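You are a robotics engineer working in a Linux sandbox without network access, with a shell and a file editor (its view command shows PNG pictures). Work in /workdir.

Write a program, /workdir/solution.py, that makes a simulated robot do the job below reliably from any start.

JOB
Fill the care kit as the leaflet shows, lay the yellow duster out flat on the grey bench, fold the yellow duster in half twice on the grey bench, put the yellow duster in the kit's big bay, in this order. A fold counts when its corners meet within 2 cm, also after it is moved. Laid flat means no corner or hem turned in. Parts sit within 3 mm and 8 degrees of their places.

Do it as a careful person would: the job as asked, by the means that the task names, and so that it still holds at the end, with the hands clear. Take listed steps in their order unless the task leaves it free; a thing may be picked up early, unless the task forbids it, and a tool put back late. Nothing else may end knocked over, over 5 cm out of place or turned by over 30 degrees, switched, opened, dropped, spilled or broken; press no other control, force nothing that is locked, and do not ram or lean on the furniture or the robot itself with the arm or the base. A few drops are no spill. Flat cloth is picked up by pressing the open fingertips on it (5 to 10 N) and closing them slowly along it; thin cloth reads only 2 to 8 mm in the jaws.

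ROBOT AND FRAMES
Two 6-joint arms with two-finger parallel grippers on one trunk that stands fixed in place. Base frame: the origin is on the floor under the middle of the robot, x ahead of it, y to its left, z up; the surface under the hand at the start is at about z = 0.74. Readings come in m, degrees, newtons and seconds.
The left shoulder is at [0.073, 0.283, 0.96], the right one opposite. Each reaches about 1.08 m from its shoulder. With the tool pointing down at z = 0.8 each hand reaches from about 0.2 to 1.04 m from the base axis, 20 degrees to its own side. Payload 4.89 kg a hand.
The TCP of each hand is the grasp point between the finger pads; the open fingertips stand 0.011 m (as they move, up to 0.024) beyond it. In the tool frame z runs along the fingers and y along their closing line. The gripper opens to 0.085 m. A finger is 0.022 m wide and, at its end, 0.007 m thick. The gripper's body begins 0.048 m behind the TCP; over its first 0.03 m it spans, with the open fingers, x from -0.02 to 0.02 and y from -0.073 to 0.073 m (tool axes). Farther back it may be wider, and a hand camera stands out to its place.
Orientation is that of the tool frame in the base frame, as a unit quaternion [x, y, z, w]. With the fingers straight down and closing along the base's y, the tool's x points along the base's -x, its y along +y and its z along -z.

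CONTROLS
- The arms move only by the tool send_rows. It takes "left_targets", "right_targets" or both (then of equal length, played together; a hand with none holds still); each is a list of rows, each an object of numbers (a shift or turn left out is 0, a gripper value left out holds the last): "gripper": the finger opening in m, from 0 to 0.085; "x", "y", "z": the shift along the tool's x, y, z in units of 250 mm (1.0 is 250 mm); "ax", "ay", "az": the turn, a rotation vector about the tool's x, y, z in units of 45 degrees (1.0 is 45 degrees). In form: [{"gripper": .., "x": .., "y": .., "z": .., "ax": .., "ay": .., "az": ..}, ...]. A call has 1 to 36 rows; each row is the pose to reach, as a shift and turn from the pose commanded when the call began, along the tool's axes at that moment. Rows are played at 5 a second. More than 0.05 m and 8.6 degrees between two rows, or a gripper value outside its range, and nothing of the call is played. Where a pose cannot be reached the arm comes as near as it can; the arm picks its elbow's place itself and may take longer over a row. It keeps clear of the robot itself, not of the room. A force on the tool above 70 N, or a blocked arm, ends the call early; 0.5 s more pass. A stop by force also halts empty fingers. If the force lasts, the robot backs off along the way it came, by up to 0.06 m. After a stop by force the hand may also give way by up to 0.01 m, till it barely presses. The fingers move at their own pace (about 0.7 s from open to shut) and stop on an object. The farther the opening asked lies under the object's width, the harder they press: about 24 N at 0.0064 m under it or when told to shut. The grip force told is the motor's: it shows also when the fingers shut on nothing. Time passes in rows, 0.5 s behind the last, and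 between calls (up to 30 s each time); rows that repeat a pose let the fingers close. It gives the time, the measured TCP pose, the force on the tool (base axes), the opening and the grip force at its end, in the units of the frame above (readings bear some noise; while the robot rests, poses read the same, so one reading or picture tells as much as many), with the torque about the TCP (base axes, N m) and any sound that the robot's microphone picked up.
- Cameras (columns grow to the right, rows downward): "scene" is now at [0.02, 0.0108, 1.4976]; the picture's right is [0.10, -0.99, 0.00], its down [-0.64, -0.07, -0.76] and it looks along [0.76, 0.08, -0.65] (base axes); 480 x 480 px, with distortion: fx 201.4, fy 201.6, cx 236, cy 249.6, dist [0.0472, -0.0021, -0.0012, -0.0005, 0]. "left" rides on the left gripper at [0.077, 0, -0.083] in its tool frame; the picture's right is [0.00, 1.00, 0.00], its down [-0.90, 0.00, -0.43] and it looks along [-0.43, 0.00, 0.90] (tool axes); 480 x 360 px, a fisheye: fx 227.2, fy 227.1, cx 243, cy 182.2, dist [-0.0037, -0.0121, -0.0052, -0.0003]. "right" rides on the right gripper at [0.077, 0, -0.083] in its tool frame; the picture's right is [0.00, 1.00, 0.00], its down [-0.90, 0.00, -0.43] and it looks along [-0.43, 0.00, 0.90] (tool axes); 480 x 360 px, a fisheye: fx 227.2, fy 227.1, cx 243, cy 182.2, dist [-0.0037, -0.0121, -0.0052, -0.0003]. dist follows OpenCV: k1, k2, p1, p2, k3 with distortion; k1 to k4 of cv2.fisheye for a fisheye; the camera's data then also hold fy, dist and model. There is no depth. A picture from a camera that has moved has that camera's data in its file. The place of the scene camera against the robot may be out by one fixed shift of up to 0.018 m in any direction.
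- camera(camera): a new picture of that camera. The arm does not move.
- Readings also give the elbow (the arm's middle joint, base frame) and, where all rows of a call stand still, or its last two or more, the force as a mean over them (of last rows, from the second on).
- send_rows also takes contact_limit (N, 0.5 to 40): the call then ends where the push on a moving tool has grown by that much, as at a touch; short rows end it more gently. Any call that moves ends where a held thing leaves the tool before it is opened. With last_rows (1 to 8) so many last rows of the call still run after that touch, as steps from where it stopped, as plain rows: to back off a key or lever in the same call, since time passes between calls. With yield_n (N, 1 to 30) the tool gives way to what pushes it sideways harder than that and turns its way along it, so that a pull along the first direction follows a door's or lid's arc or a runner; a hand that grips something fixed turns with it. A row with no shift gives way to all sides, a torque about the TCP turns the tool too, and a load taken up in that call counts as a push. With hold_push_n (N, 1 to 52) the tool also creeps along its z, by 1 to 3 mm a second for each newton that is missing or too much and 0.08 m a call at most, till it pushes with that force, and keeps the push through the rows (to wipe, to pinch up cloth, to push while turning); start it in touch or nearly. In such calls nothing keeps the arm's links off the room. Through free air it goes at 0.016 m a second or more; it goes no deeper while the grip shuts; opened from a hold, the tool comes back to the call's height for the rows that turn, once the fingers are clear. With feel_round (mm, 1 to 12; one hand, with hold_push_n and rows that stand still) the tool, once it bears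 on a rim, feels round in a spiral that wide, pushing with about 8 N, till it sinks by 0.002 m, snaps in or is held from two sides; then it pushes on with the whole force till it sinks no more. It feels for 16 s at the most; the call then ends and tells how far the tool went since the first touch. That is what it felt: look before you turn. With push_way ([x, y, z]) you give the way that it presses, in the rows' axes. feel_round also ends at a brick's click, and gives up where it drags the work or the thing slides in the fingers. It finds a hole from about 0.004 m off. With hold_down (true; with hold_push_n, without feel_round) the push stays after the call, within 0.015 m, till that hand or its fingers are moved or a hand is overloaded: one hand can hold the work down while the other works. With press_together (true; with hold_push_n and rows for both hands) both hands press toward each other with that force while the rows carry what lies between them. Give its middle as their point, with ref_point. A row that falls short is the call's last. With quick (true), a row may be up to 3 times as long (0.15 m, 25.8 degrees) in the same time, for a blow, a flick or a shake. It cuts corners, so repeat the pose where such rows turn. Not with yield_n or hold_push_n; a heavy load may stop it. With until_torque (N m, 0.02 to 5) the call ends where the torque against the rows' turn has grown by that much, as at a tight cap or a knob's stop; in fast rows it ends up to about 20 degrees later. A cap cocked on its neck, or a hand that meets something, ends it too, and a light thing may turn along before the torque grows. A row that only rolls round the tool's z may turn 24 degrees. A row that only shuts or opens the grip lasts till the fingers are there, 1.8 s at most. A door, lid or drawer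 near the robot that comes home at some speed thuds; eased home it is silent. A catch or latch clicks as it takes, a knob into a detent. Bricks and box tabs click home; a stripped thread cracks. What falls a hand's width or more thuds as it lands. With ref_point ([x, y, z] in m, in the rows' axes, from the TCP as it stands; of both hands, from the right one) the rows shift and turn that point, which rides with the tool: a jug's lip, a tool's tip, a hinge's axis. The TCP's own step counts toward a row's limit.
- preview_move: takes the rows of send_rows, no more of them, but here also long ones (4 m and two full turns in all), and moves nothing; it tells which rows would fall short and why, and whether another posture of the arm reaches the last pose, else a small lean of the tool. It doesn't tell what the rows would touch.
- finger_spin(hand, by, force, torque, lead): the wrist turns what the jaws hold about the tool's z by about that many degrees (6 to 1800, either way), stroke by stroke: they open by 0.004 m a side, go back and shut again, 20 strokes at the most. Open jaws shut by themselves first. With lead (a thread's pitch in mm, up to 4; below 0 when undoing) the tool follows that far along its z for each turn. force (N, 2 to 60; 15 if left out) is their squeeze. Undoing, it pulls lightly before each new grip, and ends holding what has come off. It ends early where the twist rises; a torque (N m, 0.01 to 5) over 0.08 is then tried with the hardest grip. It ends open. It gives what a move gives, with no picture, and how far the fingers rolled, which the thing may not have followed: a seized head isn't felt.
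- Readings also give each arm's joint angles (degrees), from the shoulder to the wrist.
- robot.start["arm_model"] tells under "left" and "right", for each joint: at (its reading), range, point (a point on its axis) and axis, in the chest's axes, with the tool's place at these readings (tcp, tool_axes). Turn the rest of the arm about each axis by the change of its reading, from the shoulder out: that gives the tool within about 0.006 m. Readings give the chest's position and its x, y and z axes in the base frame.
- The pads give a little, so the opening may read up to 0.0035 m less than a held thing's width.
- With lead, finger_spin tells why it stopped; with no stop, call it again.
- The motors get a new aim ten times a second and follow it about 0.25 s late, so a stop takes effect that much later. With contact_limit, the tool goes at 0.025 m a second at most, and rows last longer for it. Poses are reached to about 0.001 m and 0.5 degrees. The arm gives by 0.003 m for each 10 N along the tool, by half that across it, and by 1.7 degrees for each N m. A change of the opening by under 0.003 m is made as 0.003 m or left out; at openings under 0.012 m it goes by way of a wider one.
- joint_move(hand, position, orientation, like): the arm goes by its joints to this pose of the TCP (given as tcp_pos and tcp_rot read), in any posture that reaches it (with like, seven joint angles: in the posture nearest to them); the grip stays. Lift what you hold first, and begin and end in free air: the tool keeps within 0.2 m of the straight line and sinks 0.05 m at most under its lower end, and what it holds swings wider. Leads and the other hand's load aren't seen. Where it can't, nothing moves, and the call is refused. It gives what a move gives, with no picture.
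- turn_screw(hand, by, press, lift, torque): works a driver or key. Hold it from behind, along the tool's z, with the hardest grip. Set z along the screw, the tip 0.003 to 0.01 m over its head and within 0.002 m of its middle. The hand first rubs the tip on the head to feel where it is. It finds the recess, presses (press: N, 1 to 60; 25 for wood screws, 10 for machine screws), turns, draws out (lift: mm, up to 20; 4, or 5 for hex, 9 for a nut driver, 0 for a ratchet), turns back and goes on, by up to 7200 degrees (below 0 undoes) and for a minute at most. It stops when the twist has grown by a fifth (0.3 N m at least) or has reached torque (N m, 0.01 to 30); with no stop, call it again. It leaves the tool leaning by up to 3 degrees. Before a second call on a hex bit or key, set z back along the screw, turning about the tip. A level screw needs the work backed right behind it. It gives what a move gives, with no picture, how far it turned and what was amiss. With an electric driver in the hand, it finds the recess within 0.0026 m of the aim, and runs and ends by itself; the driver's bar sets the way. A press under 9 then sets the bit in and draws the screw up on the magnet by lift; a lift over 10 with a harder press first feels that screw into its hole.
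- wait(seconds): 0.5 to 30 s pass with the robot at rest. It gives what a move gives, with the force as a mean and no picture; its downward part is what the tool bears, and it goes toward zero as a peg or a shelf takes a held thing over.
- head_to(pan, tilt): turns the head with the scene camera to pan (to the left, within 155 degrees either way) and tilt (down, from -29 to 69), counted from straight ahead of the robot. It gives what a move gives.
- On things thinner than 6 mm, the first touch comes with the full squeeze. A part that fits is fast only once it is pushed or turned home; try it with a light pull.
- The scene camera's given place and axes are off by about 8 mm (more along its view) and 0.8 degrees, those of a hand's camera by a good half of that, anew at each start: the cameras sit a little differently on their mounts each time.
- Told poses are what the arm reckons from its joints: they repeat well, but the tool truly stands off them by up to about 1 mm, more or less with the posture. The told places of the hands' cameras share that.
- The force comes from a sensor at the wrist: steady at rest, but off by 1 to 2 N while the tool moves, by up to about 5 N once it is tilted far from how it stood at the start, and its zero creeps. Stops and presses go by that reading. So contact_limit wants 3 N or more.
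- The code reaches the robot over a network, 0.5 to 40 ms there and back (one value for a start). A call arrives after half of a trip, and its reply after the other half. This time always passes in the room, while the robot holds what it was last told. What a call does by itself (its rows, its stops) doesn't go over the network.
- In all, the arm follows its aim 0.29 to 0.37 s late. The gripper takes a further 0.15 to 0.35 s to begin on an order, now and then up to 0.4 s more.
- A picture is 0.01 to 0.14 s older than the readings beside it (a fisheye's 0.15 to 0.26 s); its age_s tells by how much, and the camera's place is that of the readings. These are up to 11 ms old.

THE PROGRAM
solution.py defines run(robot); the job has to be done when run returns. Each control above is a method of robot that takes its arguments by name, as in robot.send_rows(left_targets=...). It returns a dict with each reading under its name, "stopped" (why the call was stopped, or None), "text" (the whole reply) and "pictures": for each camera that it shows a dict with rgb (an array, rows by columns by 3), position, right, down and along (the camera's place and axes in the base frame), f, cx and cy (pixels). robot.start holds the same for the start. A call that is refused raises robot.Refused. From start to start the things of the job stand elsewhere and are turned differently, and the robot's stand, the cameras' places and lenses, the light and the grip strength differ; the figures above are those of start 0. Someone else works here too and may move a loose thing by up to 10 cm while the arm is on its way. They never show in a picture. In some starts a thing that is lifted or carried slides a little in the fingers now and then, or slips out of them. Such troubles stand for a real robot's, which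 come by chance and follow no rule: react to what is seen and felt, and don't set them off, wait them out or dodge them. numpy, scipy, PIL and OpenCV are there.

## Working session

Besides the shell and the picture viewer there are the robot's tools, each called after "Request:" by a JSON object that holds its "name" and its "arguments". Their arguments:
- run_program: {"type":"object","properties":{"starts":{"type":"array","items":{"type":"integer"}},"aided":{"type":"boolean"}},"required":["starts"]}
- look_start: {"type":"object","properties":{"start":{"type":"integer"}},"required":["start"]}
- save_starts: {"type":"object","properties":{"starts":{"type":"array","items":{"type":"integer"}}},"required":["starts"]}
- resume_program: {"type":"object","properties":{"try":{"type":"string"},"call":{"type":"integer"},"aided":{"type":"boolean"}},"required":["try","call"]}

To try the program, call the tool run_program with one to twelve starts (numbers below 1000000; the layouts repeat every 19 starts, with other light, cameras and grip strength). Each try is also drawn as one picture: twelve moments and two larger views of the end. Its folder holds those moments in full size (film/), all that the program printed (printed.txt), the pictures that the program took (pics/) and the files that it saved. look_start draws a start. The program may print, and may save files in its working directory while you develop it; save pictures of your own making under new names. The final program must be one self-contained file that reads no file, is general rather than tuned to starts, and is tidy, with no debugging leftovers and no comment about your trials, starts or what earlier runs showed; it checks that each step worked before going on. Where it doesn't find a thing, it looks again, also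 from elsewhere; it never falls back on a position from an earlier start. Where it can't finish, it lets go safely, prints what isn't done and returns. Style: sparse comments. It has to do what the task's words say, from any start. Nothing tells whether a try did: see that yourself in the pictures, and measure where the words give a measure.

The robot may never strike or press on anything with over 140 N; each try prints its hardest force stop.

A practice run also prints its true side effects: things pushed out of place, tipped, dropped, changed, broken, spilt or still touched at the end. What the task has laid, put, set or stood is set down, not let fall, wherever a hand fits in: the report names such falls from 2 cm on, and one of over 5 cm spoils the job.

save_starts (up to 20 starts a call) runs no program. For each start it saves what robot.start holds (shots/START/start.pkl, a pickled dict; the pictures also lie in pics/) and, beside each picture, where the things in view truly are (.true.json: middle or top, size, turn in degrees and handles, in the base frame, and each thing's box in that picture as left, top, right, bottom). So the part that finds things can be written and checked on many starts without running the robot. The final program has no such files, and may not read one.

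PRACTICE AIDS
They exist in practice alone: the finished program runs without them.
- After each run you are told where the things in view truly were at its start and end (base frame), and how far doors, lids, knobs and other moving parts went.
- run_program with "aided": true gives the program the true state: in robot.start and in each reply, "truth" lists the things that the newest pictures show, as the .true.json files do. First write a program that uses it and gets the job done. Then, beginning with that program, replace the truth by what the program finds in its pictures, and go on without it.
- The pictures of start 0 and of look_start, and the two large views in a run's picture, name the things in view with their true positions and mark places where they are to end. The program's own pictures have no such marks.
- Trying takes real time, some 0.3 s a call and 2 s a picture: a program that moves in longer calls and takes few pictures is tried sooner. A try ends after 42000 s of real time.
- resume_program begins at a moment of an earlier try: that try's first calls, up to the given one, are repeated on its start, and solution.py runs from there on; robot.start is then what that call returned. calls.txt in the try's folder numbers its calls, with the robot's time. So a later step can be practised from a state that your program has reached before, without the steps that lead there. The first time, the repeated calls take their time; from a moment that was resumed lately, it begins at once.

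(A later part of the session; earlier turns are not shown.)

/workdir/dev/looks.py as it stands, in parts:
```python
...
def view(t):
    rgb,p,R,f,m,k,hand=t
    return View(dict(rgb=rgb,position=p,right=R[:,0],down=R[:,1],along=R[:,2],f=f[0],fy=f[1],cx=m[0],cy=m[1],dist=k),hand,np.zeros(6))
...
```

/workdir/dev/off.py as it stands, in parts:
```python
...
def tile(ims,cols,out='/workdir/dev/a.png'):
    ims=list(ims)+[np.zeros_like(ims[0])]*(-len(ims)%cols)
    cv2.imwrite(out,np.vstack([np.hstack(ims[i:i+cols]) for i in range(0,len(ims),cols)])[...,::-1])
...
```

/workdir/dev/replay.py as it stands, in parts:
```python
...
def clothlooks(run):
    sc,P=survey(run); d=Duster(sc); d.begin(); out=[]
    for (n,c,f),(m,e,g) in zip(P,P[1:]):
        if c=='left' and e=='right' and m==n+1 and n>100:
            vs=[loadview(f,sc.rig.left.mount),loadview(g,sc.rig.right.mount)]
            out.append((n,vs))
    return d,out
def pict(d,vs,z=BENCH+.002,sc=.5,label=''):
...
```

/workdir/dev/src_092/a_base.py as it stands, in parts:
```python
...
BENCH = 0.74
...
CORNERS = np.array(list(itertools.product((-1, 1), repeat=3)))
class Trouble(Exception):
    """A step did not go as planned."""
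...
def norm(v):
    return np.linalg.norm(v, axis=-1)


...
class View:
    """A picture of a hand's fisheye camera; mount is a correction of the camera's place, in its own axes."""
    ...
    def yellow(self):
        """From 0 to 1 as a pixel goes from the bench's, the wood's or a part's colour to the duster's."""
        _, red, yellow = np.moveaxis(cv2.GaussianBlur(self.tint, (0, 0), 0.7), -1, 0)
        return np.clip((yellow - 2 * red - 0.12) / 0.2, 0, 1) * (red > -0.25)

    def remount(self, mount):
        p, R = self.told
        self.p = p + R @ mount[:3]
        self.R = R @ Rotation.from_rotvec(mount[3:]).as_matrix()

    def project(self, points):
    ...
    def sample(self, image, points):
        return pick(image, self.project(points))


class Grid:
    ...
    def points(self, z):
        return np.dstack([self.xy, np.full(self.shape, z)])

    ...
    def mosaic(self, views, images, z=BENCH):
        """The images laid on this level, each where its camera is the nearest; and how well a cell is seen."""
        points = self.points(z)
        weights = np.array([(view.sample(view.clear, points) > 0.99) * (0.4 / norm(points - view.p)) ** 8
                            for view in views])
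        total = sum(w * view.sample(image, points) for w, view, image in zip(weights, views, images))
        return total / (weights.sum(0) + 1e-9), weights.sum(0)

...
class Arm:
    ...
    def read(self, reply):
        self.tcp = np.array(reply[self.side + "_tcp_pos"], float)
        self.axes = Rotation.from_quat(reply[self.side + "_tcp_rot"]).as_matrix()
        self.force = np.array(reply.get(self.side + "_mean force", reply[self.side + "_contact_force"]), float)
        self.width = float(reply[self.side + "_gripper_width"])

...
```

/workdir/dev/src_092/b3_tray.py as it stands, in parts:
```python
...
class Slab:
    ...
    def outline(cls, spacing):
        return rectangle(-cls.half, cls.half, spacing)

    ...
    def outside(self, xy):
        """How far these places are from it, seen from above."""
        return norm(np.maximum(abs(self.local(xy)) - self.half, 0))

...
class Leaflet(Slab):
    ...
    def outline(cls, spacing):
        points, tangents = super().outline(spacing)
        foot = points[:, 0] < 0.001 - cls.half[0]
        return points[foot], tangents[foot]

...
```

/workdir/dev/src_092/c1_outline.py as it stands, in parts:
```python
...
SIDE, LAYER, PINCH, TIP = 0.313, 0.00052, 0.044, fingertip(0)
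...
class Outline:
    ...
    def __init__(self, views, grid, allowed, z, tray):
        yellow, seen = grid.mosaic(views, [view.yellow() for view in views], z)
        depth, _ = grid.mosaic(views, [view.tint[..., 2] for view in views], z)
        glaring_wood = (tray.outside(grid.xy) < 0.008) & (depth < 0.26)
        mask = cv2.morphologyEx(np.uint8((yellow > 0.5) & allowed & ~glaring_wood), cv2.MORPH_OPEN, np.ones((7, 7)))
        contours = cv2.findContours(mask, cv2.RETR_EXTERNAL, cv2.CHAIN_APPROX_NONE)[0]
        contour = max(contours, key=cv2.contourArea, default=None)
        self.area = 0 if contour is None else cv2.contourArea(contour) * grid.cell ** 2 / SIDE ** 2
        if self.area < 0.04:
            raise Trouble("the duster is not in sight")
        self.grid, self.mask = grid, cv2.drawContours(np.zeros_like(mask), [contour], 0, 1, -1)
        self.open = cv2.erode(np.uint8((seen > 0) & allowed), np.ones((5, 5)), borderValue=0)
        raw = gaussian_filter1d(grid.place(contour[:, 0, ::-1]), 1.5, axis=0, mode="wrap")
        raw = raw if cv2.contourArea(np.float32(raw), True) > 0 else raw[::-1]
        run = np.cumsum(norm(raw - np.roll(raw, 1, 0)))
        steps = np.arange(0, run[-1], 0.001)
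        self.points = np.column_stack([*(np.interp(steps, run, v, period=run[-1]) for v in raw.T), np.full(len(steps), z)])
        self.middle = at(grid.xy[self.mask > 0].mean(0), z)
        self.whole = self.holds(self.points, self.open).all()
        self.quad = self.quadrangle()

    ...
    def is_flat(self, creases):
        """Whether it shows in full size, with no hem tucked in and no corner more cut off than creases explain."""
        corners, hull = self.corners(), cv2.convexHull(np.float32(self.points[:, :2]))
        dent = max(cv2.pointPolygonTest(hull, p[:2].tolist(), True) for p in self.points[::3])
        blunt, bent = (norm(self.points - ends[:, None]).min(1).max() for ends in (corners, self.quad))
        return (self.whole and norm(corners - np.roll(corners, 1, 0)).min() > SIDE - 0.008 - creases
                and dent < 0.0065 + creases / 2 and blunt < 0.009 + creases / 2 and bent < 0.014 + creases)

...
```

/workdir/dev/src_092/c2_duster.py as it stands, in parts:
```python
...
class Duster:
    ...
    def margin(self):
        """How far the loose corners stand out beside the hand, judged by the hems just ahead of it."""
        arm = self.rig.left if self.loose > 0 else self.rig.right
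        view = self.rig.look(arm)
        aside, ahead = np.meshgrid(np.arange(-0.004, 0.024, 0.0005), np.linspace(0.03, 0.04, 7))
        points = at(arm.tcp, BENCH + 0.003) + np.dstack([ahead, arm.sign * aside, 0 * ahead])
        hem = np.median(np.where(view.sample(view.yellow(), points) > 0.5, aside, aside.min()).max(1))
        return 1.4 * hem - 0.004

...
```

View /workdir/dev/a.png

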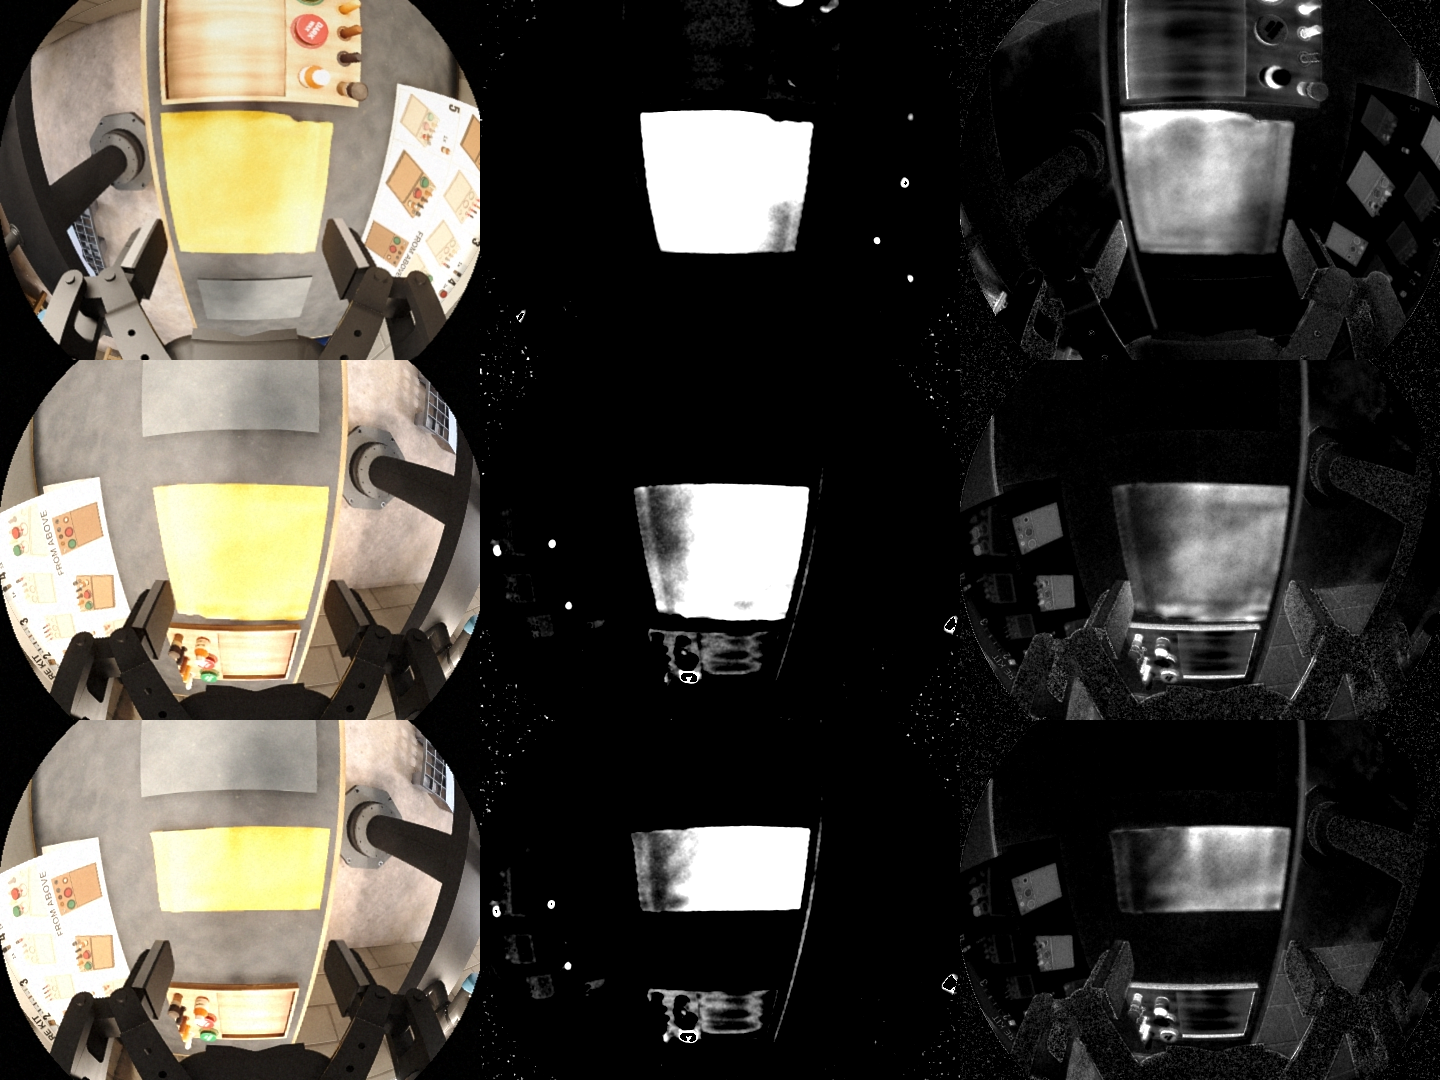

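```bash
cd /workdir/dev && cat clothlog.py exp31.py exp28.py resumed.py mk.sh; head -c 1500 snaphooks.py; sed -n 75,95p ../src/b4_scene.py; sed -n '/^class Grid/,/^class /p' ../src/a_base.py | head -40
```

```text
REC=[]
def pv(v): return (v.rgb,v.p,v.R,v.focal,v.middle,v.k,v.hand)
_oi=Outline.__init__
def oi(s,views,grid,allowed,z,tray):
    t=SPY[0].duster(); sc=SC[0]
    REC.append(dict(n=SPY[0].n,views=[pv(v) for v in views],low=grid.low,shape=grid.shape,allowed=np.packbits(allowed),z=z,true=t,front=sc.front,tray=(sc.tray.p,heading(sc.tray.R[:,0])),stage=STAGE[0],last=DU[0].last))
    pickle.dump(REC,open('looks.pkl','wb'))
    _oi(s,views,grid,allowed,z,tray)
    c=np.array(t[0]); d=norm(c[:,None]-c)
    say('LOOK',STAGE[0],'area %.2f'%s.area,'open',t[1],'whole',int(s.whole),'sides',mm(s.sides()),'flaw',[int(s.is_flat(0))],'true',mm([d[0,1],d[1,2],d[2,3],d[3,0],d[0,2],d[1,3]]),'top',t[2],'' if STAGE[0]=='spread' else '\n      CORNERS %s quad %s'%(np.round(c*1000).astype(int).tolist(),np.round(s.quad[:,:2]*1000).astype(int).tolist()))
Outline.__init__=oi
STAGE=['']; SC=[None]; DU=[None]
for nm in ('spread','fold','fold_again','turn_round','stow'): hook(Duster,nm,before=lambda s,*a,nm=nm:STAGE.__setitem__(0,nm))
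hook(Duster,'__init__',before=lambda s,sc:(SC.__setitem__(0,sc),DU.__setitem__(0,s)))
def _g(s,spots,*a):
    REC[-1]['spots']=[p+R[:,2]*0.02 for p,R in spots.values()]; pickle.dump(REC,open('looks.pkl','wb'))
hook(Duster,'gather',before=_g)
hook(Duster,'drag_out',before=lambda s,spots,l,apart,yaws,away:say('DRAG away',away,'apart %.3f'%apart,list(yaws.values()),[ang(R) for p,R in spots.values()]))
for nm in ('release','smooth'): hook(Duster,nm,before=lambda s,*a:say('  release apart %.3f'%norm(s.arms[0].p-s.arms[1].p),[a.width for a in s.arms]))
hook(Duster,'unfurl',before=lambda s,*a:say('UNFURL'))
_p=Rig.play
def p2(s,rows,**o):
    r=_p(s,rows,**o)
    if 'hold_push_n' in o and 'feel_round' not in o: say('  pinch z',np.array([a.tcp[2] for a in rows]),[a.width for a in rows],np.array([a.force for a in rows]).round(1).tolist())
    if r and not o: say('  SHORT',r,[(a.side,a.tcp,rows[a][-1][0],round(a.roll(a.tcp,a.axes)),np.degrees(norm(rotvec(a.axes.T@rows[a][-1][1]))).round()) for a in rows],'gap',s.gap({}))
    return r
Rig.play=p2
hook(Duster,'let_go',before=lambda s:say('  LETGO',[a.width for a in s.arms]))
@quiet
def run(robot):
    spy=SPY[0]=Spy(robot); rig=Rig(spy); scene=Scene(rig); scene.survey()
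    scene.parts={n:scene.tray.seated(n) for n in HOLES}
    d=Duster(scene); ck=d.check; d.begin(); h=d.holds
    def check(*a):
        try: ck(*a)
        except Trouble as t: say('CHECK FAILS',t)
    def holds(l):
        r=h(l)
        if not r: snap('missed')
        return r
    d.check=check; d.holds=holds
    hook(Duster,'slip_off',before=lambda s,*a:say('lean',[ang(a.R) for a in s.arms]))
    try: d.turn_round(d.fold_again(d.fold(d.spread()))); d.stow(); say('ALL DONE')
    except Trouble as t:
        say('FAILED',t); d.let_go()
from nextpar import nextpar
@quiet
def run(robot):
    global SCOOP,LEAN,LOW
    P=nextpar(); d=resumed(robot,P['run']); STAGE[0]='fold'
    LEAN=P.get('lean'); LOW=P.get('low',.746)
    if 't' in P: SCOOP=np.array(P['t'])
    h=d.holds
    def holds(l):
        r=h(l)
        if not r: snap('missed')
        return r
    d.holds=holds; ck=d.check
    def check(*a):
        try: ck(*a)
        except Trouble as t: say('CHECK FAILS',t)
    d.check=check
    if not P.get('packet'):
        o=d.look(BENCH+.004); t=np.array(SPY[0].duster()[0]); d.loose=1 if t[:,1].mean()>o.middle[1] else -1
        d.turn_round(d.fold_again(o))
    d.stow(); say('ALL DONE')
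import re
def resumed(robot,run):
    spy=SPY[0]=Spy(robot); rig=Rig(spy); sc=Scene(rig)
    l=[l for l in open(f'/workdir/runs/{run}/log.txt') if ' front ' in l][0]
    v=[np.array([float(x) for x in re.split(r'[, ]+',m.strip()) if x]) for m in re.findall(r'\[([-\d., ]+)\]',l)]
    sc.front=float(re.search(r'front (\S+)',l)[1]); sc.tray=Tray(v[0],0); sc.end=v[0][1]+.315
    sc.leaflet=Leaflet(v[1],float(re.search(r'leaflet \[.*?\] (\S+)',l)[1])); sc.board=Board([v[0][0],v[0][1]-.645],0)
    rig.left.mount[:]=v[-2]/1000; rig.right.mount[:]=v[-1]/1000; rig.left.parked=at([.42,min(.5,sc.end-.2)],1.02),down()
    sc.parts={n:sc.tray.seated(n) for n in HOLES}
    for a in rig.arms: a.grip=round(a.width,3) if a.width>.015 else 0
    d=Duster(sc); d.begin(); return d
#!/bin/bash
# dev build: sources + logging hooks + experiment
cd /workdir; (cat src/*.py; echo; echo "import sys; sys.path.insert(0,'/workdir/dev')"; for f in "$@"; do cat dev/$f; done) > solution.py; python3 -m py_compile solution.py && python3 -m pyflakes solution.py 2>/dev/null | grep -v "may be undefined\|unable to detect" | head
NS=[0]
def snap(tag,cams=('left','right')):
    spy=SPY[0]; ims=[]
    for c in cams:
        rgb=np.asarray(spy.camera(camera=c)['pictures'][c]['rgb']); ims.append(rgb[::-1,::-1] if c!='scene' else rgb[60:420])
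    t=spy.duster(); c=np.array(t[0]); say('SNAP',tag,np.round(c*1000).astype(int).tolist(),t[1:],[a.width for a in DU[0].arms],[np.round((a.tcp+TIP*a.axes[:,2])*1000).astype(int).tolist() for a in DU[0].arms])
    im=np.ascontiguousarray(np.vstack(ims)[...,::-1]); cv2.putText(im,tag,(115,50),0,.6,(0,255,0),2); cv2.imwrite('snap%02d.png'%NS[0],im); NS[0]+=1
hook(Duster,'scoop',after=lambda s,r,*o:snap('scooped'))
hook(Duster,'slip_off',before=lambda s,*a:snap('laid'),after=lambda s,*a:snap('freed'))
        fit([self.board, *self.parts.values()], of_parts, reaches=(0.002, 0.001, 0.001), mount=right.mount)
        views += of_tray + of_parts
        self.front, self.end = bench_edges(views, self.tray)
        self.leaflet = Leaflet.find(views, behind)
        self.chart_duster(views)

    def chart_duster(self, views):
        grid = Grid([self.front, -0.7], [self.front + 0.55, 0.7], 0.005)
        yellow, _ = grid.mosaic(views, [view.yellow() for view in views], BENCH + 0.01)
        mask = (yellow > 0.5) & (self.tray.outside(grid.xy) > 0.005) & (self.leaflet.outside(grid.xy) > 0.01)
        for part in self.parts.values():
            mask &= norm(grid.xy - part.p[:2]) > 0.04
        mask = cv2.morphologyEx(mask.astype(np.uint8), cv2.MORPH_OPEN, np.ones((5, 5)))
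        height = np.minimum(0.03 + 2 * grid.cell * cv2.distanceTransform(mask, cv2.DIST_L2, 3), 0.08)
        cells = (mask > 0) & (np.indices(mask.shape) % 2 == 0).all(0)
        self.duster = np.vstack([np.column_stack([grid.xy[cells], BENCH + s * height[cells]]) for s in (0.4, 1)])
        self.update()

    def update(self, without=None):
        """Gathers points on all that the hands have to keep clear of."""
        skins = [part.skin(0.007)[0] for part in self.others(without)]
class Grid:
    """A level raster: rows run along x, columns along y."""

    def __init__(self, low, high, cell):
        self.low, self.cell = np.array(low[:2], float), cell
        self.shape = tuple(np.ceil((np.array(high[:2]) - self.low) / cell).astype(int))
        self.xy = self.low + cell * np.stack(np.indices(self.shape), -1)

    def points(self, z):
        return np.dstack([self.xy, np.full(self.shape, z)])

    def place(self, index):
        return self.low + self.cell * np.asarray(index, float)

    def mosaic(self, views, images, z=BENCH):
        """The images laid on this level, each where its camera is the nearest; and how well a cell is seen."""
        points = self.points(z)
        weights = np.array([(view.sample(view.clear, points) > 0.99) * (0.4 / norm(points - view.p)) ** 8
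                            for view in views])
        total = sum(w * view.sample(image, points) for w, view, image in zip(weights, views, images))
        return total / (weights.sum(0) + 1e-9), weights.sum(0)

    def peaks(self, score, count, apart):
        score, found = score.copy(), []
        while len(found) < count and score.max() > 0:
            found.append(self.place(np.unravel_index(np.argmax(score), score.shape)))
            score[norm(self.xy - found[-1]) < apart] = 0
        return found


# ---------------------------------------------------------------- arms

class Arm:
```

```bash
cd /workdir && python3 - <<'EOF'
import re
def sub(f,a,b):
    s=open(f).read(); assert s.count(a)==1,(f,a,s.count(a)); open(f,'w').write(s.replace(a,b))
sub('src/a_base.py','''        return np.clip((yellow - 2 * red - 0.12) / 0.2, 0, 1) * (red > -0.25)
''','''        return np.clip((yellow - 2 * red - 0.12) / 0.2, 0, 1) * (red > -0.25)

    def cloth(self):
        """Like yellow, but with all that is too overexposed to show its colour."""
        glare = cv2.GaussianBlur(np.float32(self.rgb[..., :2].min(-1)), (0, 0), 0.7)
        return np.maximum(self.yellow(), np.clip((glare - 228) / 20, 0, 1))
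''')
sub('src/c1_outline.py','''        yellow, seen = grid.mosaic(views, [view.yellow() for view in views], z)
        depth, _ = grid.mosaic(views, [view.tint[..., 2] for view in views], z)
        glaring_wood = (tray.outside(grid.xy) < 0.008) & (depth < 0.26)
        mask = cv2.morphologyEx(np.uint8((yellow > 0.5) & allowed & ~glaring_wood), cv2.MORPH_OPEN, np.ones((7, 7)))
        contours = cv2.findContours(mask, cv2.RETR_EXTERNAL, cv2.CHAIN_APPROX_NONE)[0]
        contour = max(contours, key=cv2.contourArea, default=None)
        self.area = 0 if contour is None else cv2.contourArea(contour) * grid.cell ** 2 / SIDE ** 2
        if self.area < 0.04:
            raise Trouble("the duster is not in sight")
''','''        yellow, seen = grid.mosaic(views, [view.yellow() for view in views], z)
        cloth, _ = grid.mosaic(views, [view.cloth() for view in views], z)
        depth, _ = grid.mosaic(views, [view.tint[..., 2] for view in views], z)
        wood = (tray.outside(grid.xy) < 0.008) & (depth < 0.26)
        mask = cv2.morphologyEx(np.uint8((cloth > 0.5) & allowed & ~wood), cv2.MORPH_OPEN, np.ones((7, 7)))
        patches = cv2.connectedComponents(mask)[1]
        shares = np.bincount(patches.ravel(), (yellow * mask).ravel()) * grid.cell ** 2 / SIDE ** 2
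        if shares.max() < 0.035:
            raise Trouble("the duster is not in sight")
        contour = cv2.findContours(np.uint8(patches == shares.argmax()), cv2.RETR_EXTERNAL, cv2.CHAIN_APPROX_NONE)[0][0]
        self.area = cv2.contourArea(contour) * grid.cell ** 2 / SIDE ** 2
''')
sub('src/c2_duster.py','view.sample(view.yellow(), points)','view.sample(view.cloth(), points)')
EOF
sed -n '/def screens/,/^$/p' src/b3_tray.py
cd dev && cat > t21.py <<'EOF'
from replay import *
# old colour test against the new one, on every third look
ims=[]
for run in sys.argv[1:]:
    d,L=clothlooks(run); r=[]
    for n,vs in (L[::6] if len(L)>30 else L[-6:-3]+L[-2:]):
        try:
            o=d.outline(vs,.38,.44,BENCH+.002)
            c=View.cloth; View.cloth=View.yellow; o0=d.outline(vs,.38,.44,BENCH+.002); View.cloth=c
        except Trouble as t: r.append(str(t)); continue
        dd=norm(o.points[::3,None]-o0.points).min(1)
        r.append('%d:%.1f/%.0f%s'%(n,np.median(dd)*1e3,dd.max()*1e3,'' if (o.whole,o.is_flat(0))==(o0.whole,o0.is_flat(0)) else ' w%d>%d f%d>%d'%(o0.whole,o.whole,o0.is_flat(0),o.is_flat(0))))
        if dd.max()>.003: ims.append(pict(d,vs,sc=.45,label='%s %d'%(run[-4:],n)))
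    print(run,*r,flush=True)
if ims: tile(ims[:16],8)
EOF
timeout 570 python3 t21.py 092_start1027 092_start102{4,5,6,8,9} 092_start103{0,1,2,3,4,5}
```

```text
    def screens(self, xy):
        """Whether these places lie under it or behind it, where its pictures would seem to be."""
        x, y = np.moveaxis(self.local(xy), -1, 0)
        return (x > 0.004 - self.half[0]) & (abs(y) < self.half[1] + 0.01 + 0.3 * (x + self.half[0]))

092_start1027 270:0.4/1 372:0.1/24 470:0.0/9 572:0.3/41 w1>1 f0>1 672:0.1/55 w1>1 f0>1 773:0.2/2 872:0.1/6 954:0.5/70 w1>1 f0>1 1052:0.1/49 w1>1 f0>1
092_start1024 343:0.0/0 360:0.0/0 373:0.0/0 393:0.0/0 412:0.0/0
092_start1025 442:0.0/0 459:0.0/0 472:0.0/0 492:0.0/0 510:0.0/0
092_start1026 342:0.0/0 359:0.0/0 372:0.0/0 392:0.0/0 411:0.0/0
092_start1028 303:0.0/0 320:0.0/0 333:0.0/0 353:0.0/0 372:0.0/0
092_start1029 524:0.0/0 541:0.0/0 553:0.0/0 573:0.0/0 592:0.0/0
092_start1030 306:0.0/0 323:0.0/0 336:0.0/0 356:0.0/0 376:0.0/0
092_start1031 331:0.0/0 348:0.0/0 361:0.0/0 381:0.0/0 400:0.0/0
092_start1032 370:0.0/0 387:0.0/0 400:0.0/0 420:0.0/0 439:0.0/0
092_start1033 282:0.0/0 300:0.0/0 313:0.0/0 333:0.0/0 353:0.0/0
092_start1034 324:0.0/0 341:0.0/0 354:0.0/0 374:0.0/0 393:0.0/0
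092_start1035 397:0.0/0 414:0.0/0 427:0.0/0 447:0.4/1 466:0.0/0
```

View /workdir/dev/a.png

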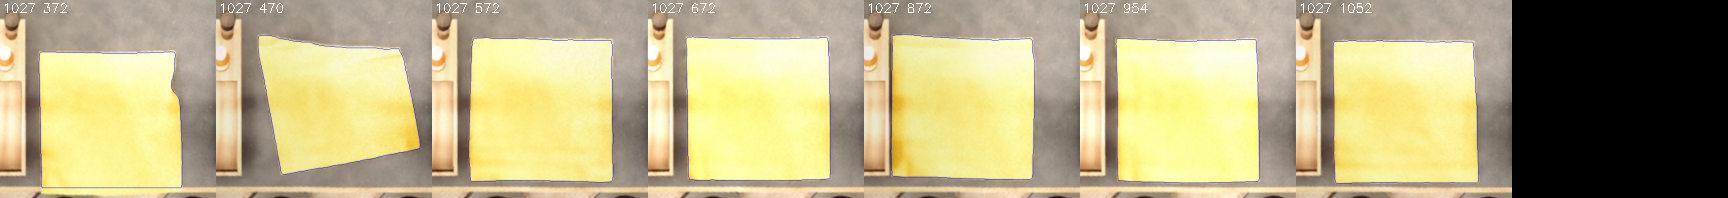

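```bash
cd /workdir && ls runs | cut -c1-3 | uniq -c | tail -22 | tr '\n' ' '; cat > dev/t22.py <<'EOF'
import sys,re,glob,numpy as np
for pre in sys.argv[1:]:
  for d in sorted(glob.glob(f'/workdir/runs/{pre}*')):
    try: T=open(d+'/log.txt').read()
    except: continue
    ev=[(m[1] or m[3],np.array(eval(m[2] or m[4]))) for m in re.finditer(r'LOOK (\w+) [^\n]*\n\s+CORNERS (\[\[.*?\]\])|SNAP (\w+) (\[\[.*?\]\])',T)]
    if len(ev)<3: continue
    sp=lambda c:int(np.linalg.norm(c[:,None]-c,axis=-1).max())
    order=np.argsort(ev[-1][1][:,2]+ev[len(ev)//2][1][:,2]); out=[]
    for k,(t,c) in enumerate(ev):
        c=c[order]
        if t=='fold':
            c=c[np.argsort(c[:,0])]; a=c[:2][np.argsort(c[:2,2])]; b=c[2:][np.argsort(c[2:,2])]; out.append('F1 near%s far%s'%(a[1]-a[0],b[1]-b[0]))
        elif t not in('scooped','missed','fold_again','stow'): out.append('%s %d %s'%(t,sp(c),str((c[1:]-c[0]).tolist()).replace(' ','') if t!='laid' else ''))
    print(d[-12:].replace('start',''),re.sub(r'\s+',' ',' '.join(out)))
EOF
python3 dev/t22.py 087 084 083
```

```text
      1 071       1 072       1 073       1 074       1 075       1 076       1 077       1 078       1 079      12 080       1 081       1 082       1 083       1 084      12 085       1 086      12 087       1 088      12 089       8 090       8 091      12 092 087_200 F1 near[8 8 1] far[-6 1 3] laid 56 freed 20 [[13,-8,1],[-6,0,2],[1,-2,4]] laid 23 freed 17 [[-14,8,2],[1,-1,1],[-8,2,4]]
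087_201 F1 near[-1 -1 2] far[-5 8 2] laid 46 freed 10 [[-4,7,2],[3,7,3],[-1,9,5]] laid 19 freed 7 [[3,-7,2],[-3,-5,3],[0,-5,5]]
087_202 F1 near[3 2 1] far[2 3 1] laid 49 freed 7 [[2,3,2],[6,-1,2],[4,-4,5]] laid 12 freed 9 [[-4,-1,2],[-6,3,3],[-5,5,6]]
087_203 F1 near[-4 -1 1] far[ 4 -5 0] laid 42 freed 10 [[-3,5,0],[-2,3,2],[-9,3,4]] laid 7 freed 9 [[-1,-3,2],[-2,0,3],[7,-2,5]]
087_204 F1 near[1 1 1] far[0 0 4] laid 48 freed 10 [[1,0,3],[7,0,4],[4,-3,9]] laid 17 freed 11 [[-1,-1,5],[-9,1,6],[-6,2,10]]
087_205 F1 near[2 5 2] far[6 1 5] laid 50 freed 13 [[4,2,3],[13,4,3],[9,1,7]] laid 19 freed 11 [[-3,0,1],[-11,-3,2],[-9,-1,7]]
087_207 F1 near[-2 -2 1] far[-4 -3 3] laid 41 freed 9 [[-2,-2,4],[-3,-3,6],[-7,-1,7]]
087_208 F1 near[-2 -2 1] far[-3 7 2] laid 48 freed 10 [[-2,7,2],[7,2,3],[0,4,4]] laid 16 freed 5 [[1,-4,2],[-1,0,4],[1,-1,5]]
087_209 F1 near[-6 -2 5] far[-4 2 4] laid 50 freed 16 [[-6,4,4],[4,-9,5],[-10,-6,11]] laid 20 freed 16 [[1,-2,2],[-5,13,3],[4,7,9]]
087_211 F1 near[-1 -2 1] far[3 1 2] laid 52 freed 18 [[-2,5,2],[10,-5,4],[-8,-1,3]] laid 19 freed 24 [[18,-5,2],[9,3,2],[24,1,6]]
```

```bash
cd /workdir && grep -h "SNAP\|lean\|LOOK [fs][ot]" runs/087_start211/log.txt | cut -c1-210; grep -h "SNAP" runs/087_start202/log.txt | cut -c1-210; cat dev/sn.py dev/nextpar.py; cd dev; python3 - <<'EOF'
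import cv2,glob,numpy as np
fs=sorted(glob.glob('/workdir/runs/087_start211/snap*.png'))
cv2.imwrite('a.png',np.hstack([cv2.imread(f)[:,100:380] for f in fs]))
EOF
```

```text
[24 50s 77r] DRAG away True apart 0.156 [-180, 0] ['yaw -92 lean 0', 'yaw 88 lean 0']
[40 94s 250r] DRAG away False apart 0.277 [-180, 0] ['yaw -148 lean 0', 'yaw 32 lean 0']
[68 177s 472r] LOOK fold area 0.52 open 0.52 whole 1 sides [161.5, 316.7, 159.4, 317.0] flaw [0] true [313.0, 3.7, 317.0, 2.4, 316.0, 314.0] top 0.75 
[78 198s 524r] SNAP scooped [[394, 60, 767], [689, 65, 742], [687, 70, 743], [386, 55, 784]] (0.49, 0.784) [0.0024, 0.0029] [[400, 55, 756], [401, -76, 757]]
[82 202s 539r] LOOK fold_again area 0.13 open 0.32 whole 0 sides [151.6, 83.8, 154.0, 78.2] flaw [0] true [198.1, 5.5, 208.1, 19.0, 196.1, 209.9] top 0.882 
[83 206s 553r] lean ['yaw -87 lean 25', 'yaw -267 lean 25']
[85 206s 555r] SNAP laid [[668, 60, 777], [689, 65, 742], [687, 70, 743], [676, 55, 792]] (0.27, 0.792) [0.0024, 0.0029] [[663, 54, 764], [668, -76, 765]]
[90 210s 563r] SNAP freed [[681, 64, 745], [689, 65, 742], [687, 70, 744], [699, 60, 746]] (0.27, 0.763) [0.036, 0.0365] [[704, 56, 810], [710, -74, 810]]
[93 214s 566r] LOOK fold_again area 0.26 open 0.27 whole 1 sides [163.0, 152.4, 163.5, 163.6] flaw [0] true [8.6, 5.7, 15.7, 18.5, 8.5, 11.9] top 0.763 
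[105 247s 638r] LOOK stow area 0.26 open 0.26 whole 1 sides [165.3, 163.2, 162.5, 153.1] flaw [0] true [7.7, 5.5, 15.7, 17.5, 8.1, 11.6] top 0.763 
[115 269s 704r] SNAP scooped [[398, -73, 765], [396, -74, 763], [397, -80, 763], [390, -69, 779]] (0.24, 0.779) [0.0041, 0.0036] [[401, 67, 756], [401, -68, 757]]
[118 282s 773r] lean ['yaw -90 lean 25', 'yaw -270 lean 25']
[120 282s 774r] SNAP laid [[502, 262, 777], [501, 260, 776], [502, 255, 776], [496, 265, 791]] (0.22, 0.791) [0.0041, 0.0036] [[505, 401, 769], [505, 266, 769]]
[125 286s 785r] SNAP freed [[493, 258, 753], [469, 257, 747], [487, 252, 749], [478, 260, 749]] (0.27, 0.769) [0.036, 0.0355] [[464, 401, 828], [464, 266, 827]]
[130 299s 793r] LOOK stow area 0.26 open 0.27 whole 1 sides [158.1, 160.0, 159.7, 159.9] flaw [0] true [24.8, 18.8, 12.0, 15.7, 9.4, 9.7] top 0.769 
[164 443s 1115r] SNAP scooped [[540, 102, 776], [837, 110, 741], [838, 113, 743], [539, 105, 779]] (0.48, 0.779) [0.0024, 0.0024] [[551, 94, 756], [551, -29, 756]]
[171 451s 1149r] SNAP laid [[818, 105, 786], [837, 109, 741], [838, 112, 743], [819, 108, 787]] (0.25, 0.79) [0.0024, 0.0024] [[811, 96, 764], [813, -28, 765]]
[176 455s 1155r] SNAP freed [[841, 106, 746], [837, 110, 741], [839, 113, 743], [843, 109, 743]] (0.26, 0.757) [0.0357, 0.0364] [[854, 97, 810], [855, -26, 811]]
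[201 517s 1313r] SNAP scooped [[538, -7, 783], [541, -10, 771], [540, -12, 776], [537, -7, 783]] (0.24, 0.783) [0.0035, 0.0038] [[551, 127, 756], [550, -6, 756]]
[206 530s 1400r] SNAP laid [[639, 369, 787], [642, 363, 776], [641, 360, 780], [639, 367, 786]] (0.24, 0.789) [0.0035, 0.0038] [[654, 502, 765], [652, 369, 762]]
[211 534s 1412r] SNAP freed [[621, 364, 753], [626, 359, 747], [622, 358, 749], [620, 362, 750]] (0.26, 0.765) [0.0357, 0.036] [[613, 502, 823], [612, 369, 821]]
import sys,glob,re,numpy as np
for d in sorted(glob.glob(f'/workdir/runs/{sys.argv[1]}_start*'),key=lambda d:int(d.split('start')[1])):
    if sys.argv[2:] and d.split('start')[1] not in sys.argv[2:]: continue
    print(d.split('start')[1]); L=open(d+'/log.txt').read().split('\n')
    for i,l in enumerate(L):
        m=re.search(r'SNAP (\S+) (\[\[.*?\]\]) \(.*?\) (\[.*?\]) (\[\[.*\]\])',l)
        if m:
            C,w,H=(np.array(eval(x)) for x in m.groups()[1:]); k=np.argmin(abs(H[:,1]-C[:,1].mean())); sg=1-2*k
            print('   %-8s'%m[1],'LR'[k],(w*1e4).astype(int).tolist(),((C-H[k])*[1,sg,1]).tolist())
def nextpar():
    L=open('/workdir/dev/queue.txt').read().strip().split('\n'); open('/workdir/dev/queue.txt','w').write('\n'.join(L[1:])+'\n'); print('PAR',L[0]); return eval('dict(%s)'%L[0])
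```

View /workdir/dev/a.png

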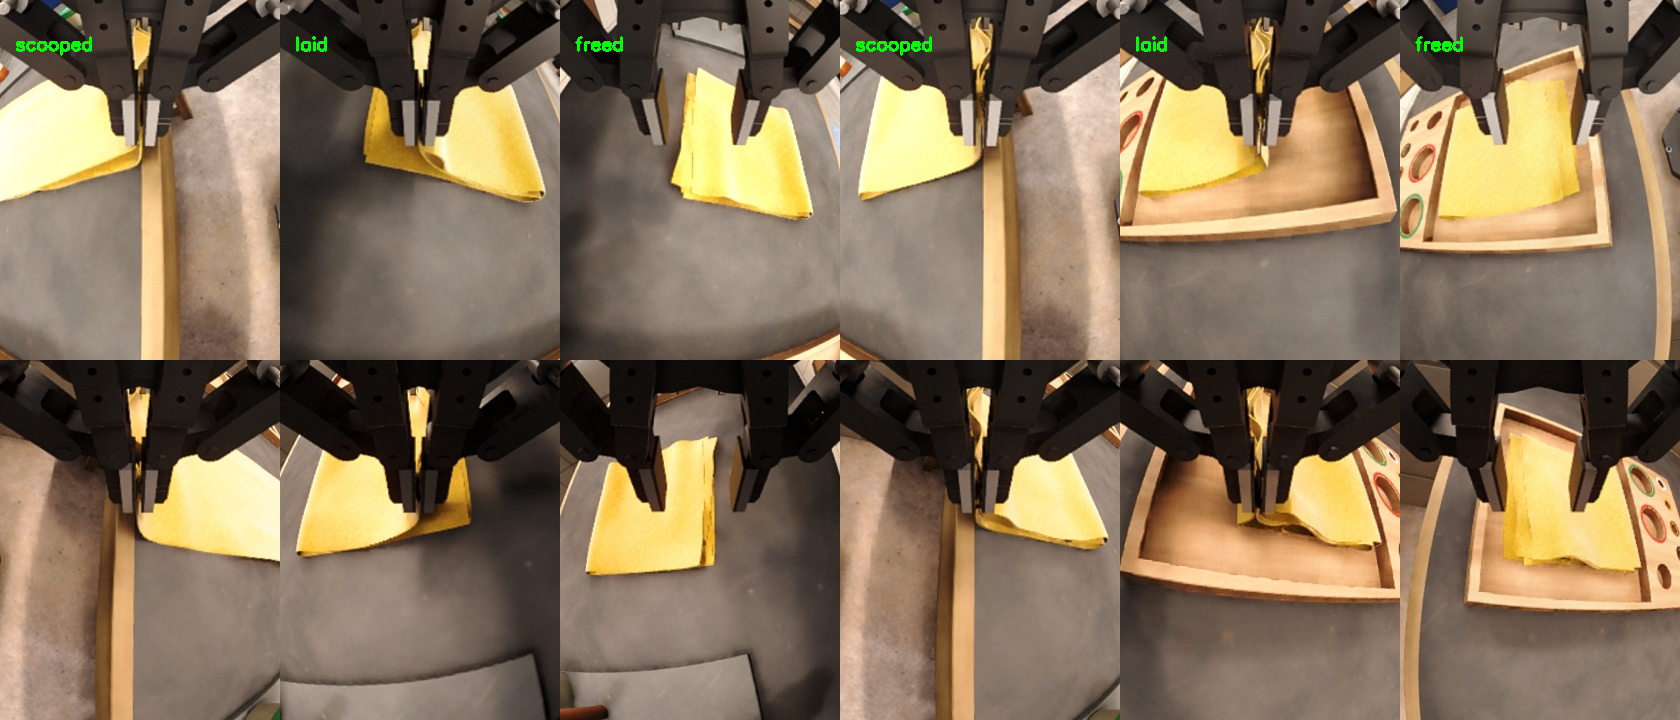

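```bash
cd /workdir/dev; python3 - <<'EOF'
import cv2,glob,numpy as np
ims=[]
for s in (200,201,202,203,204,205,208,209):
    im=cv2.imread(f'/workdir/runs/087_start{s}/snap02.png')
    for r in (0,360):
        c=cv2.resize(im[r+110:r+250,150:330],None,fx=2,fy=2,interpolation=cv2.INTER_CUBIC); cv2.putText(c,str(s),(3,14),0,.5,(255,255,255),1); ims.append(c)
cv2.imwrite('a.png',np.vstack([np.hstack(ims[i:i+4]) for i in range(0,16,4)]))
EOF
```

```text
(no output)
```

View /workdir/dev/a.png

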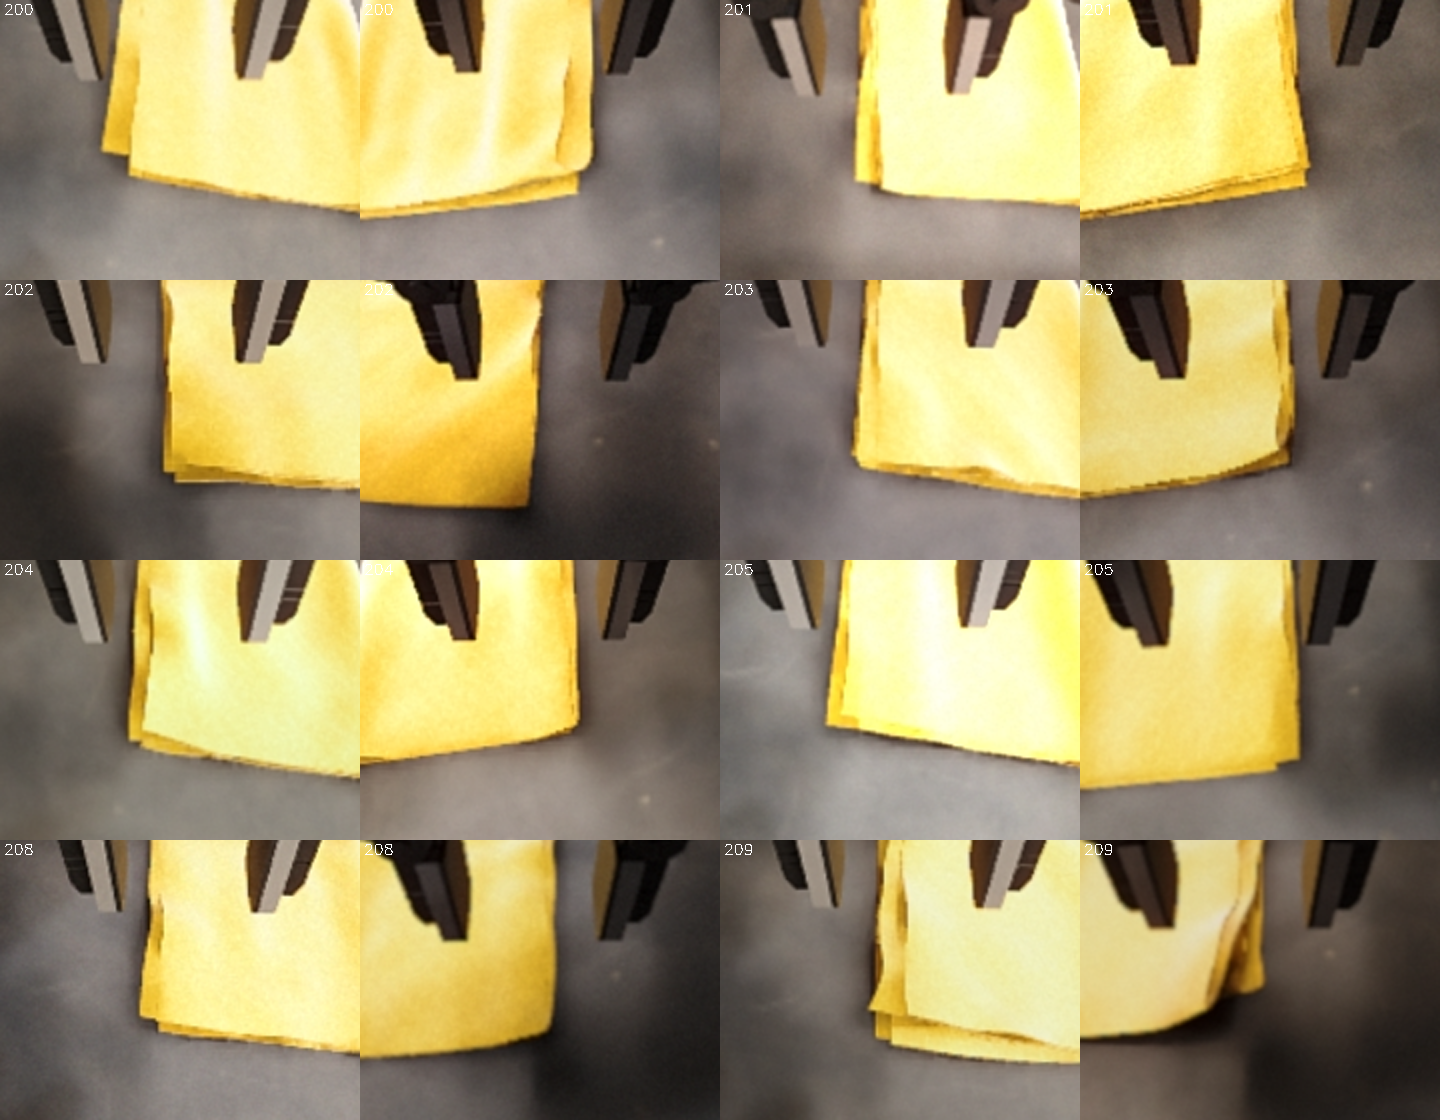

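```bash
cd /workdir; sed -n '360,363p' runs/092_start1026/calls.txt | cut -c1-200; python3 - <<'EOF'
import re,glob,numpy as np
for d in sorted(glob.glob('/workdir/runs/08[07]_*')+glob.glob('/workdir/runs/07*')+glob.glob('/workdir/runs/08[1-46]_*')):
    try: T=open(d+'/log.txt').read()
    except: continue
    o=[]
    for m in re.finditer(r'SNAP (\S+) (\[\[.*?\]\]) \((.*?)\) (\[.*?\]) (\[\[.*\]\])',T):
        C,t,w,H=(np.array(eval(x)) for x in m.groups()[1:]); sp=int(np.linalg.norm(C[:,None]-C,axis=-1).max())
        if m[1] in('scooped','missed'):
            k=np.argmin(abs(H[:,1]-C[:,1].mean())); c=C[abs(C[:,0]-H[k,0])<80]
            o.append('%s w%s b%s'%(m[1][0],(w[[k,1-k]]*1e4).round().astype(int),c[:,2]-H[k,2]))
        elif m[1]=='freed': o.append('=> %d top%d |'%(sp,t[1]*1000-740))
    if o: print(d[14:].replace('start',''),*o)
EOF
```

```text
360 804.9 s send_rows
361 804.9 s camera
362 808.0 s send_rows
363 808.0 s camera
070_105 s w[26 29] b[21 21] => 28 top19 |
071_105 s w[29 29] b[20 20] => 24 top23 | s w[38 35] b[27 18 21 29] => 17 top24 |
072_105 s w[29 29] b[19 20] => 22 top22 | m w[38 32] b[28 18 20 30] m w[38 26] b[30 16 20 32] s w[38 38] b[34 17 18 33] => 14 top25 |
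073_101 s w[23 29] b[15 11] => 28 top30 | m w[21 36] b[ 24   4 -16  -7] m w[60 23] b[39  5 17 24]
074_101 s w[23 29] b[15 11] => 25 top26 | m w[31 29] b[23 -2  5  9] m w[31 39] b[25  0  7 10] m w[21 39] b[ 23   0 -15 -10]
077_105 s w[26 26] b[20 21] => 17 top16 |
079_101 s w[29 21] b[7 5] => 38 top32 |
080_100 s w[23 23] b[14 13] => 17 top17 | s w[39 44] b[23 22 20 23]
080_101 s w[23 23] b[11 13] => 27 top28 | s w[39 52] b[13 18 27 15] => 23 top26 |
080_102 s w[56 22] b[21  9] => 21 top24 | s w[37 48] b[17 21 22  9]
080_103 s w[23 23] b[20 25] => 9 top19 | s w[41 41] b[23 10 12 24] => 11 top25 |
080_104 s w[23 29] b[10 19] => 18 top24 | s w[35 52] b[13 10 15 13] => 21 top26 |
080_105 s w[32 29] b[26 19] => 17 top21 | s w[51 38] b[19 17 10 11]
080_106 s w[24 29] b[12 12] => 17 top20 | s w[40 35] b[14 14 24 17] => 17 top26 |
080_107 s w[28 32] b[20 11] => 22 top24 | s w[40 40] b[20 25 27 20] => 20 top25 |
080_108 s w[25 25] b[20 13] => 19 top17 | s w[40 47] b[18 25 25 20] => 17 top23 |
080_109 s w[28 31] b[15 10] => 18 top22 | s w[39 39] b[21 21 19 17] => 16 top24 |
080_110 s w[24 28] b[26  9] => 20 top25 | s w[40 40] b[19 25 12 20] => 23 top25 |
080_111 s w[25 25] b[20 19] => 16 top16 | s w[47 35] b[25 16  5 27] => 14 top22 |
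087_200 s w[24 28] b[19 28] => 20 top21 | s w[52 41] b[ 6 22 24  5] => 17 top27 |
087_201 s w[23 23] b[18 15] => 10 top16 | s w[40 40] b[23  8 11 26] => 7 top22 |
087_202 s w[24 24] b[20 23] => 7 top17 | s w[38 35] b[27 15 20 27] => 9 top25 |
087_203 s w[24 28] b[13  9] => 10 top16 | s w[40 40] b[18 22 26 24] => 9 top22 |
087_204 s w[28 28] b[22 20] => 10 top18 | s w[39 39] b[21 11  7 23] => 11 top25 |
087_205 s w[24 24] b[21 27] => 13 top20 | s w[38 46] b[25  7 11 24] => 11 top25 |
087_207 s w[27 24] b[10 10] => 9 top17 |
087_208 s w[27 23] b[23 19] => 10 top18 | s w[40 40] b[21  8  8 22] => 5 top24 |
087_209 s w[23 29] b[22 10] => 16 top28 | s w[40 44] b[10  9 22 19] => 16 top31 |
087_211 s w[24 29] b[11 28] => 18 top23 | s w[36 41] b[ 8  6  6 22] => 24 top29 |
```

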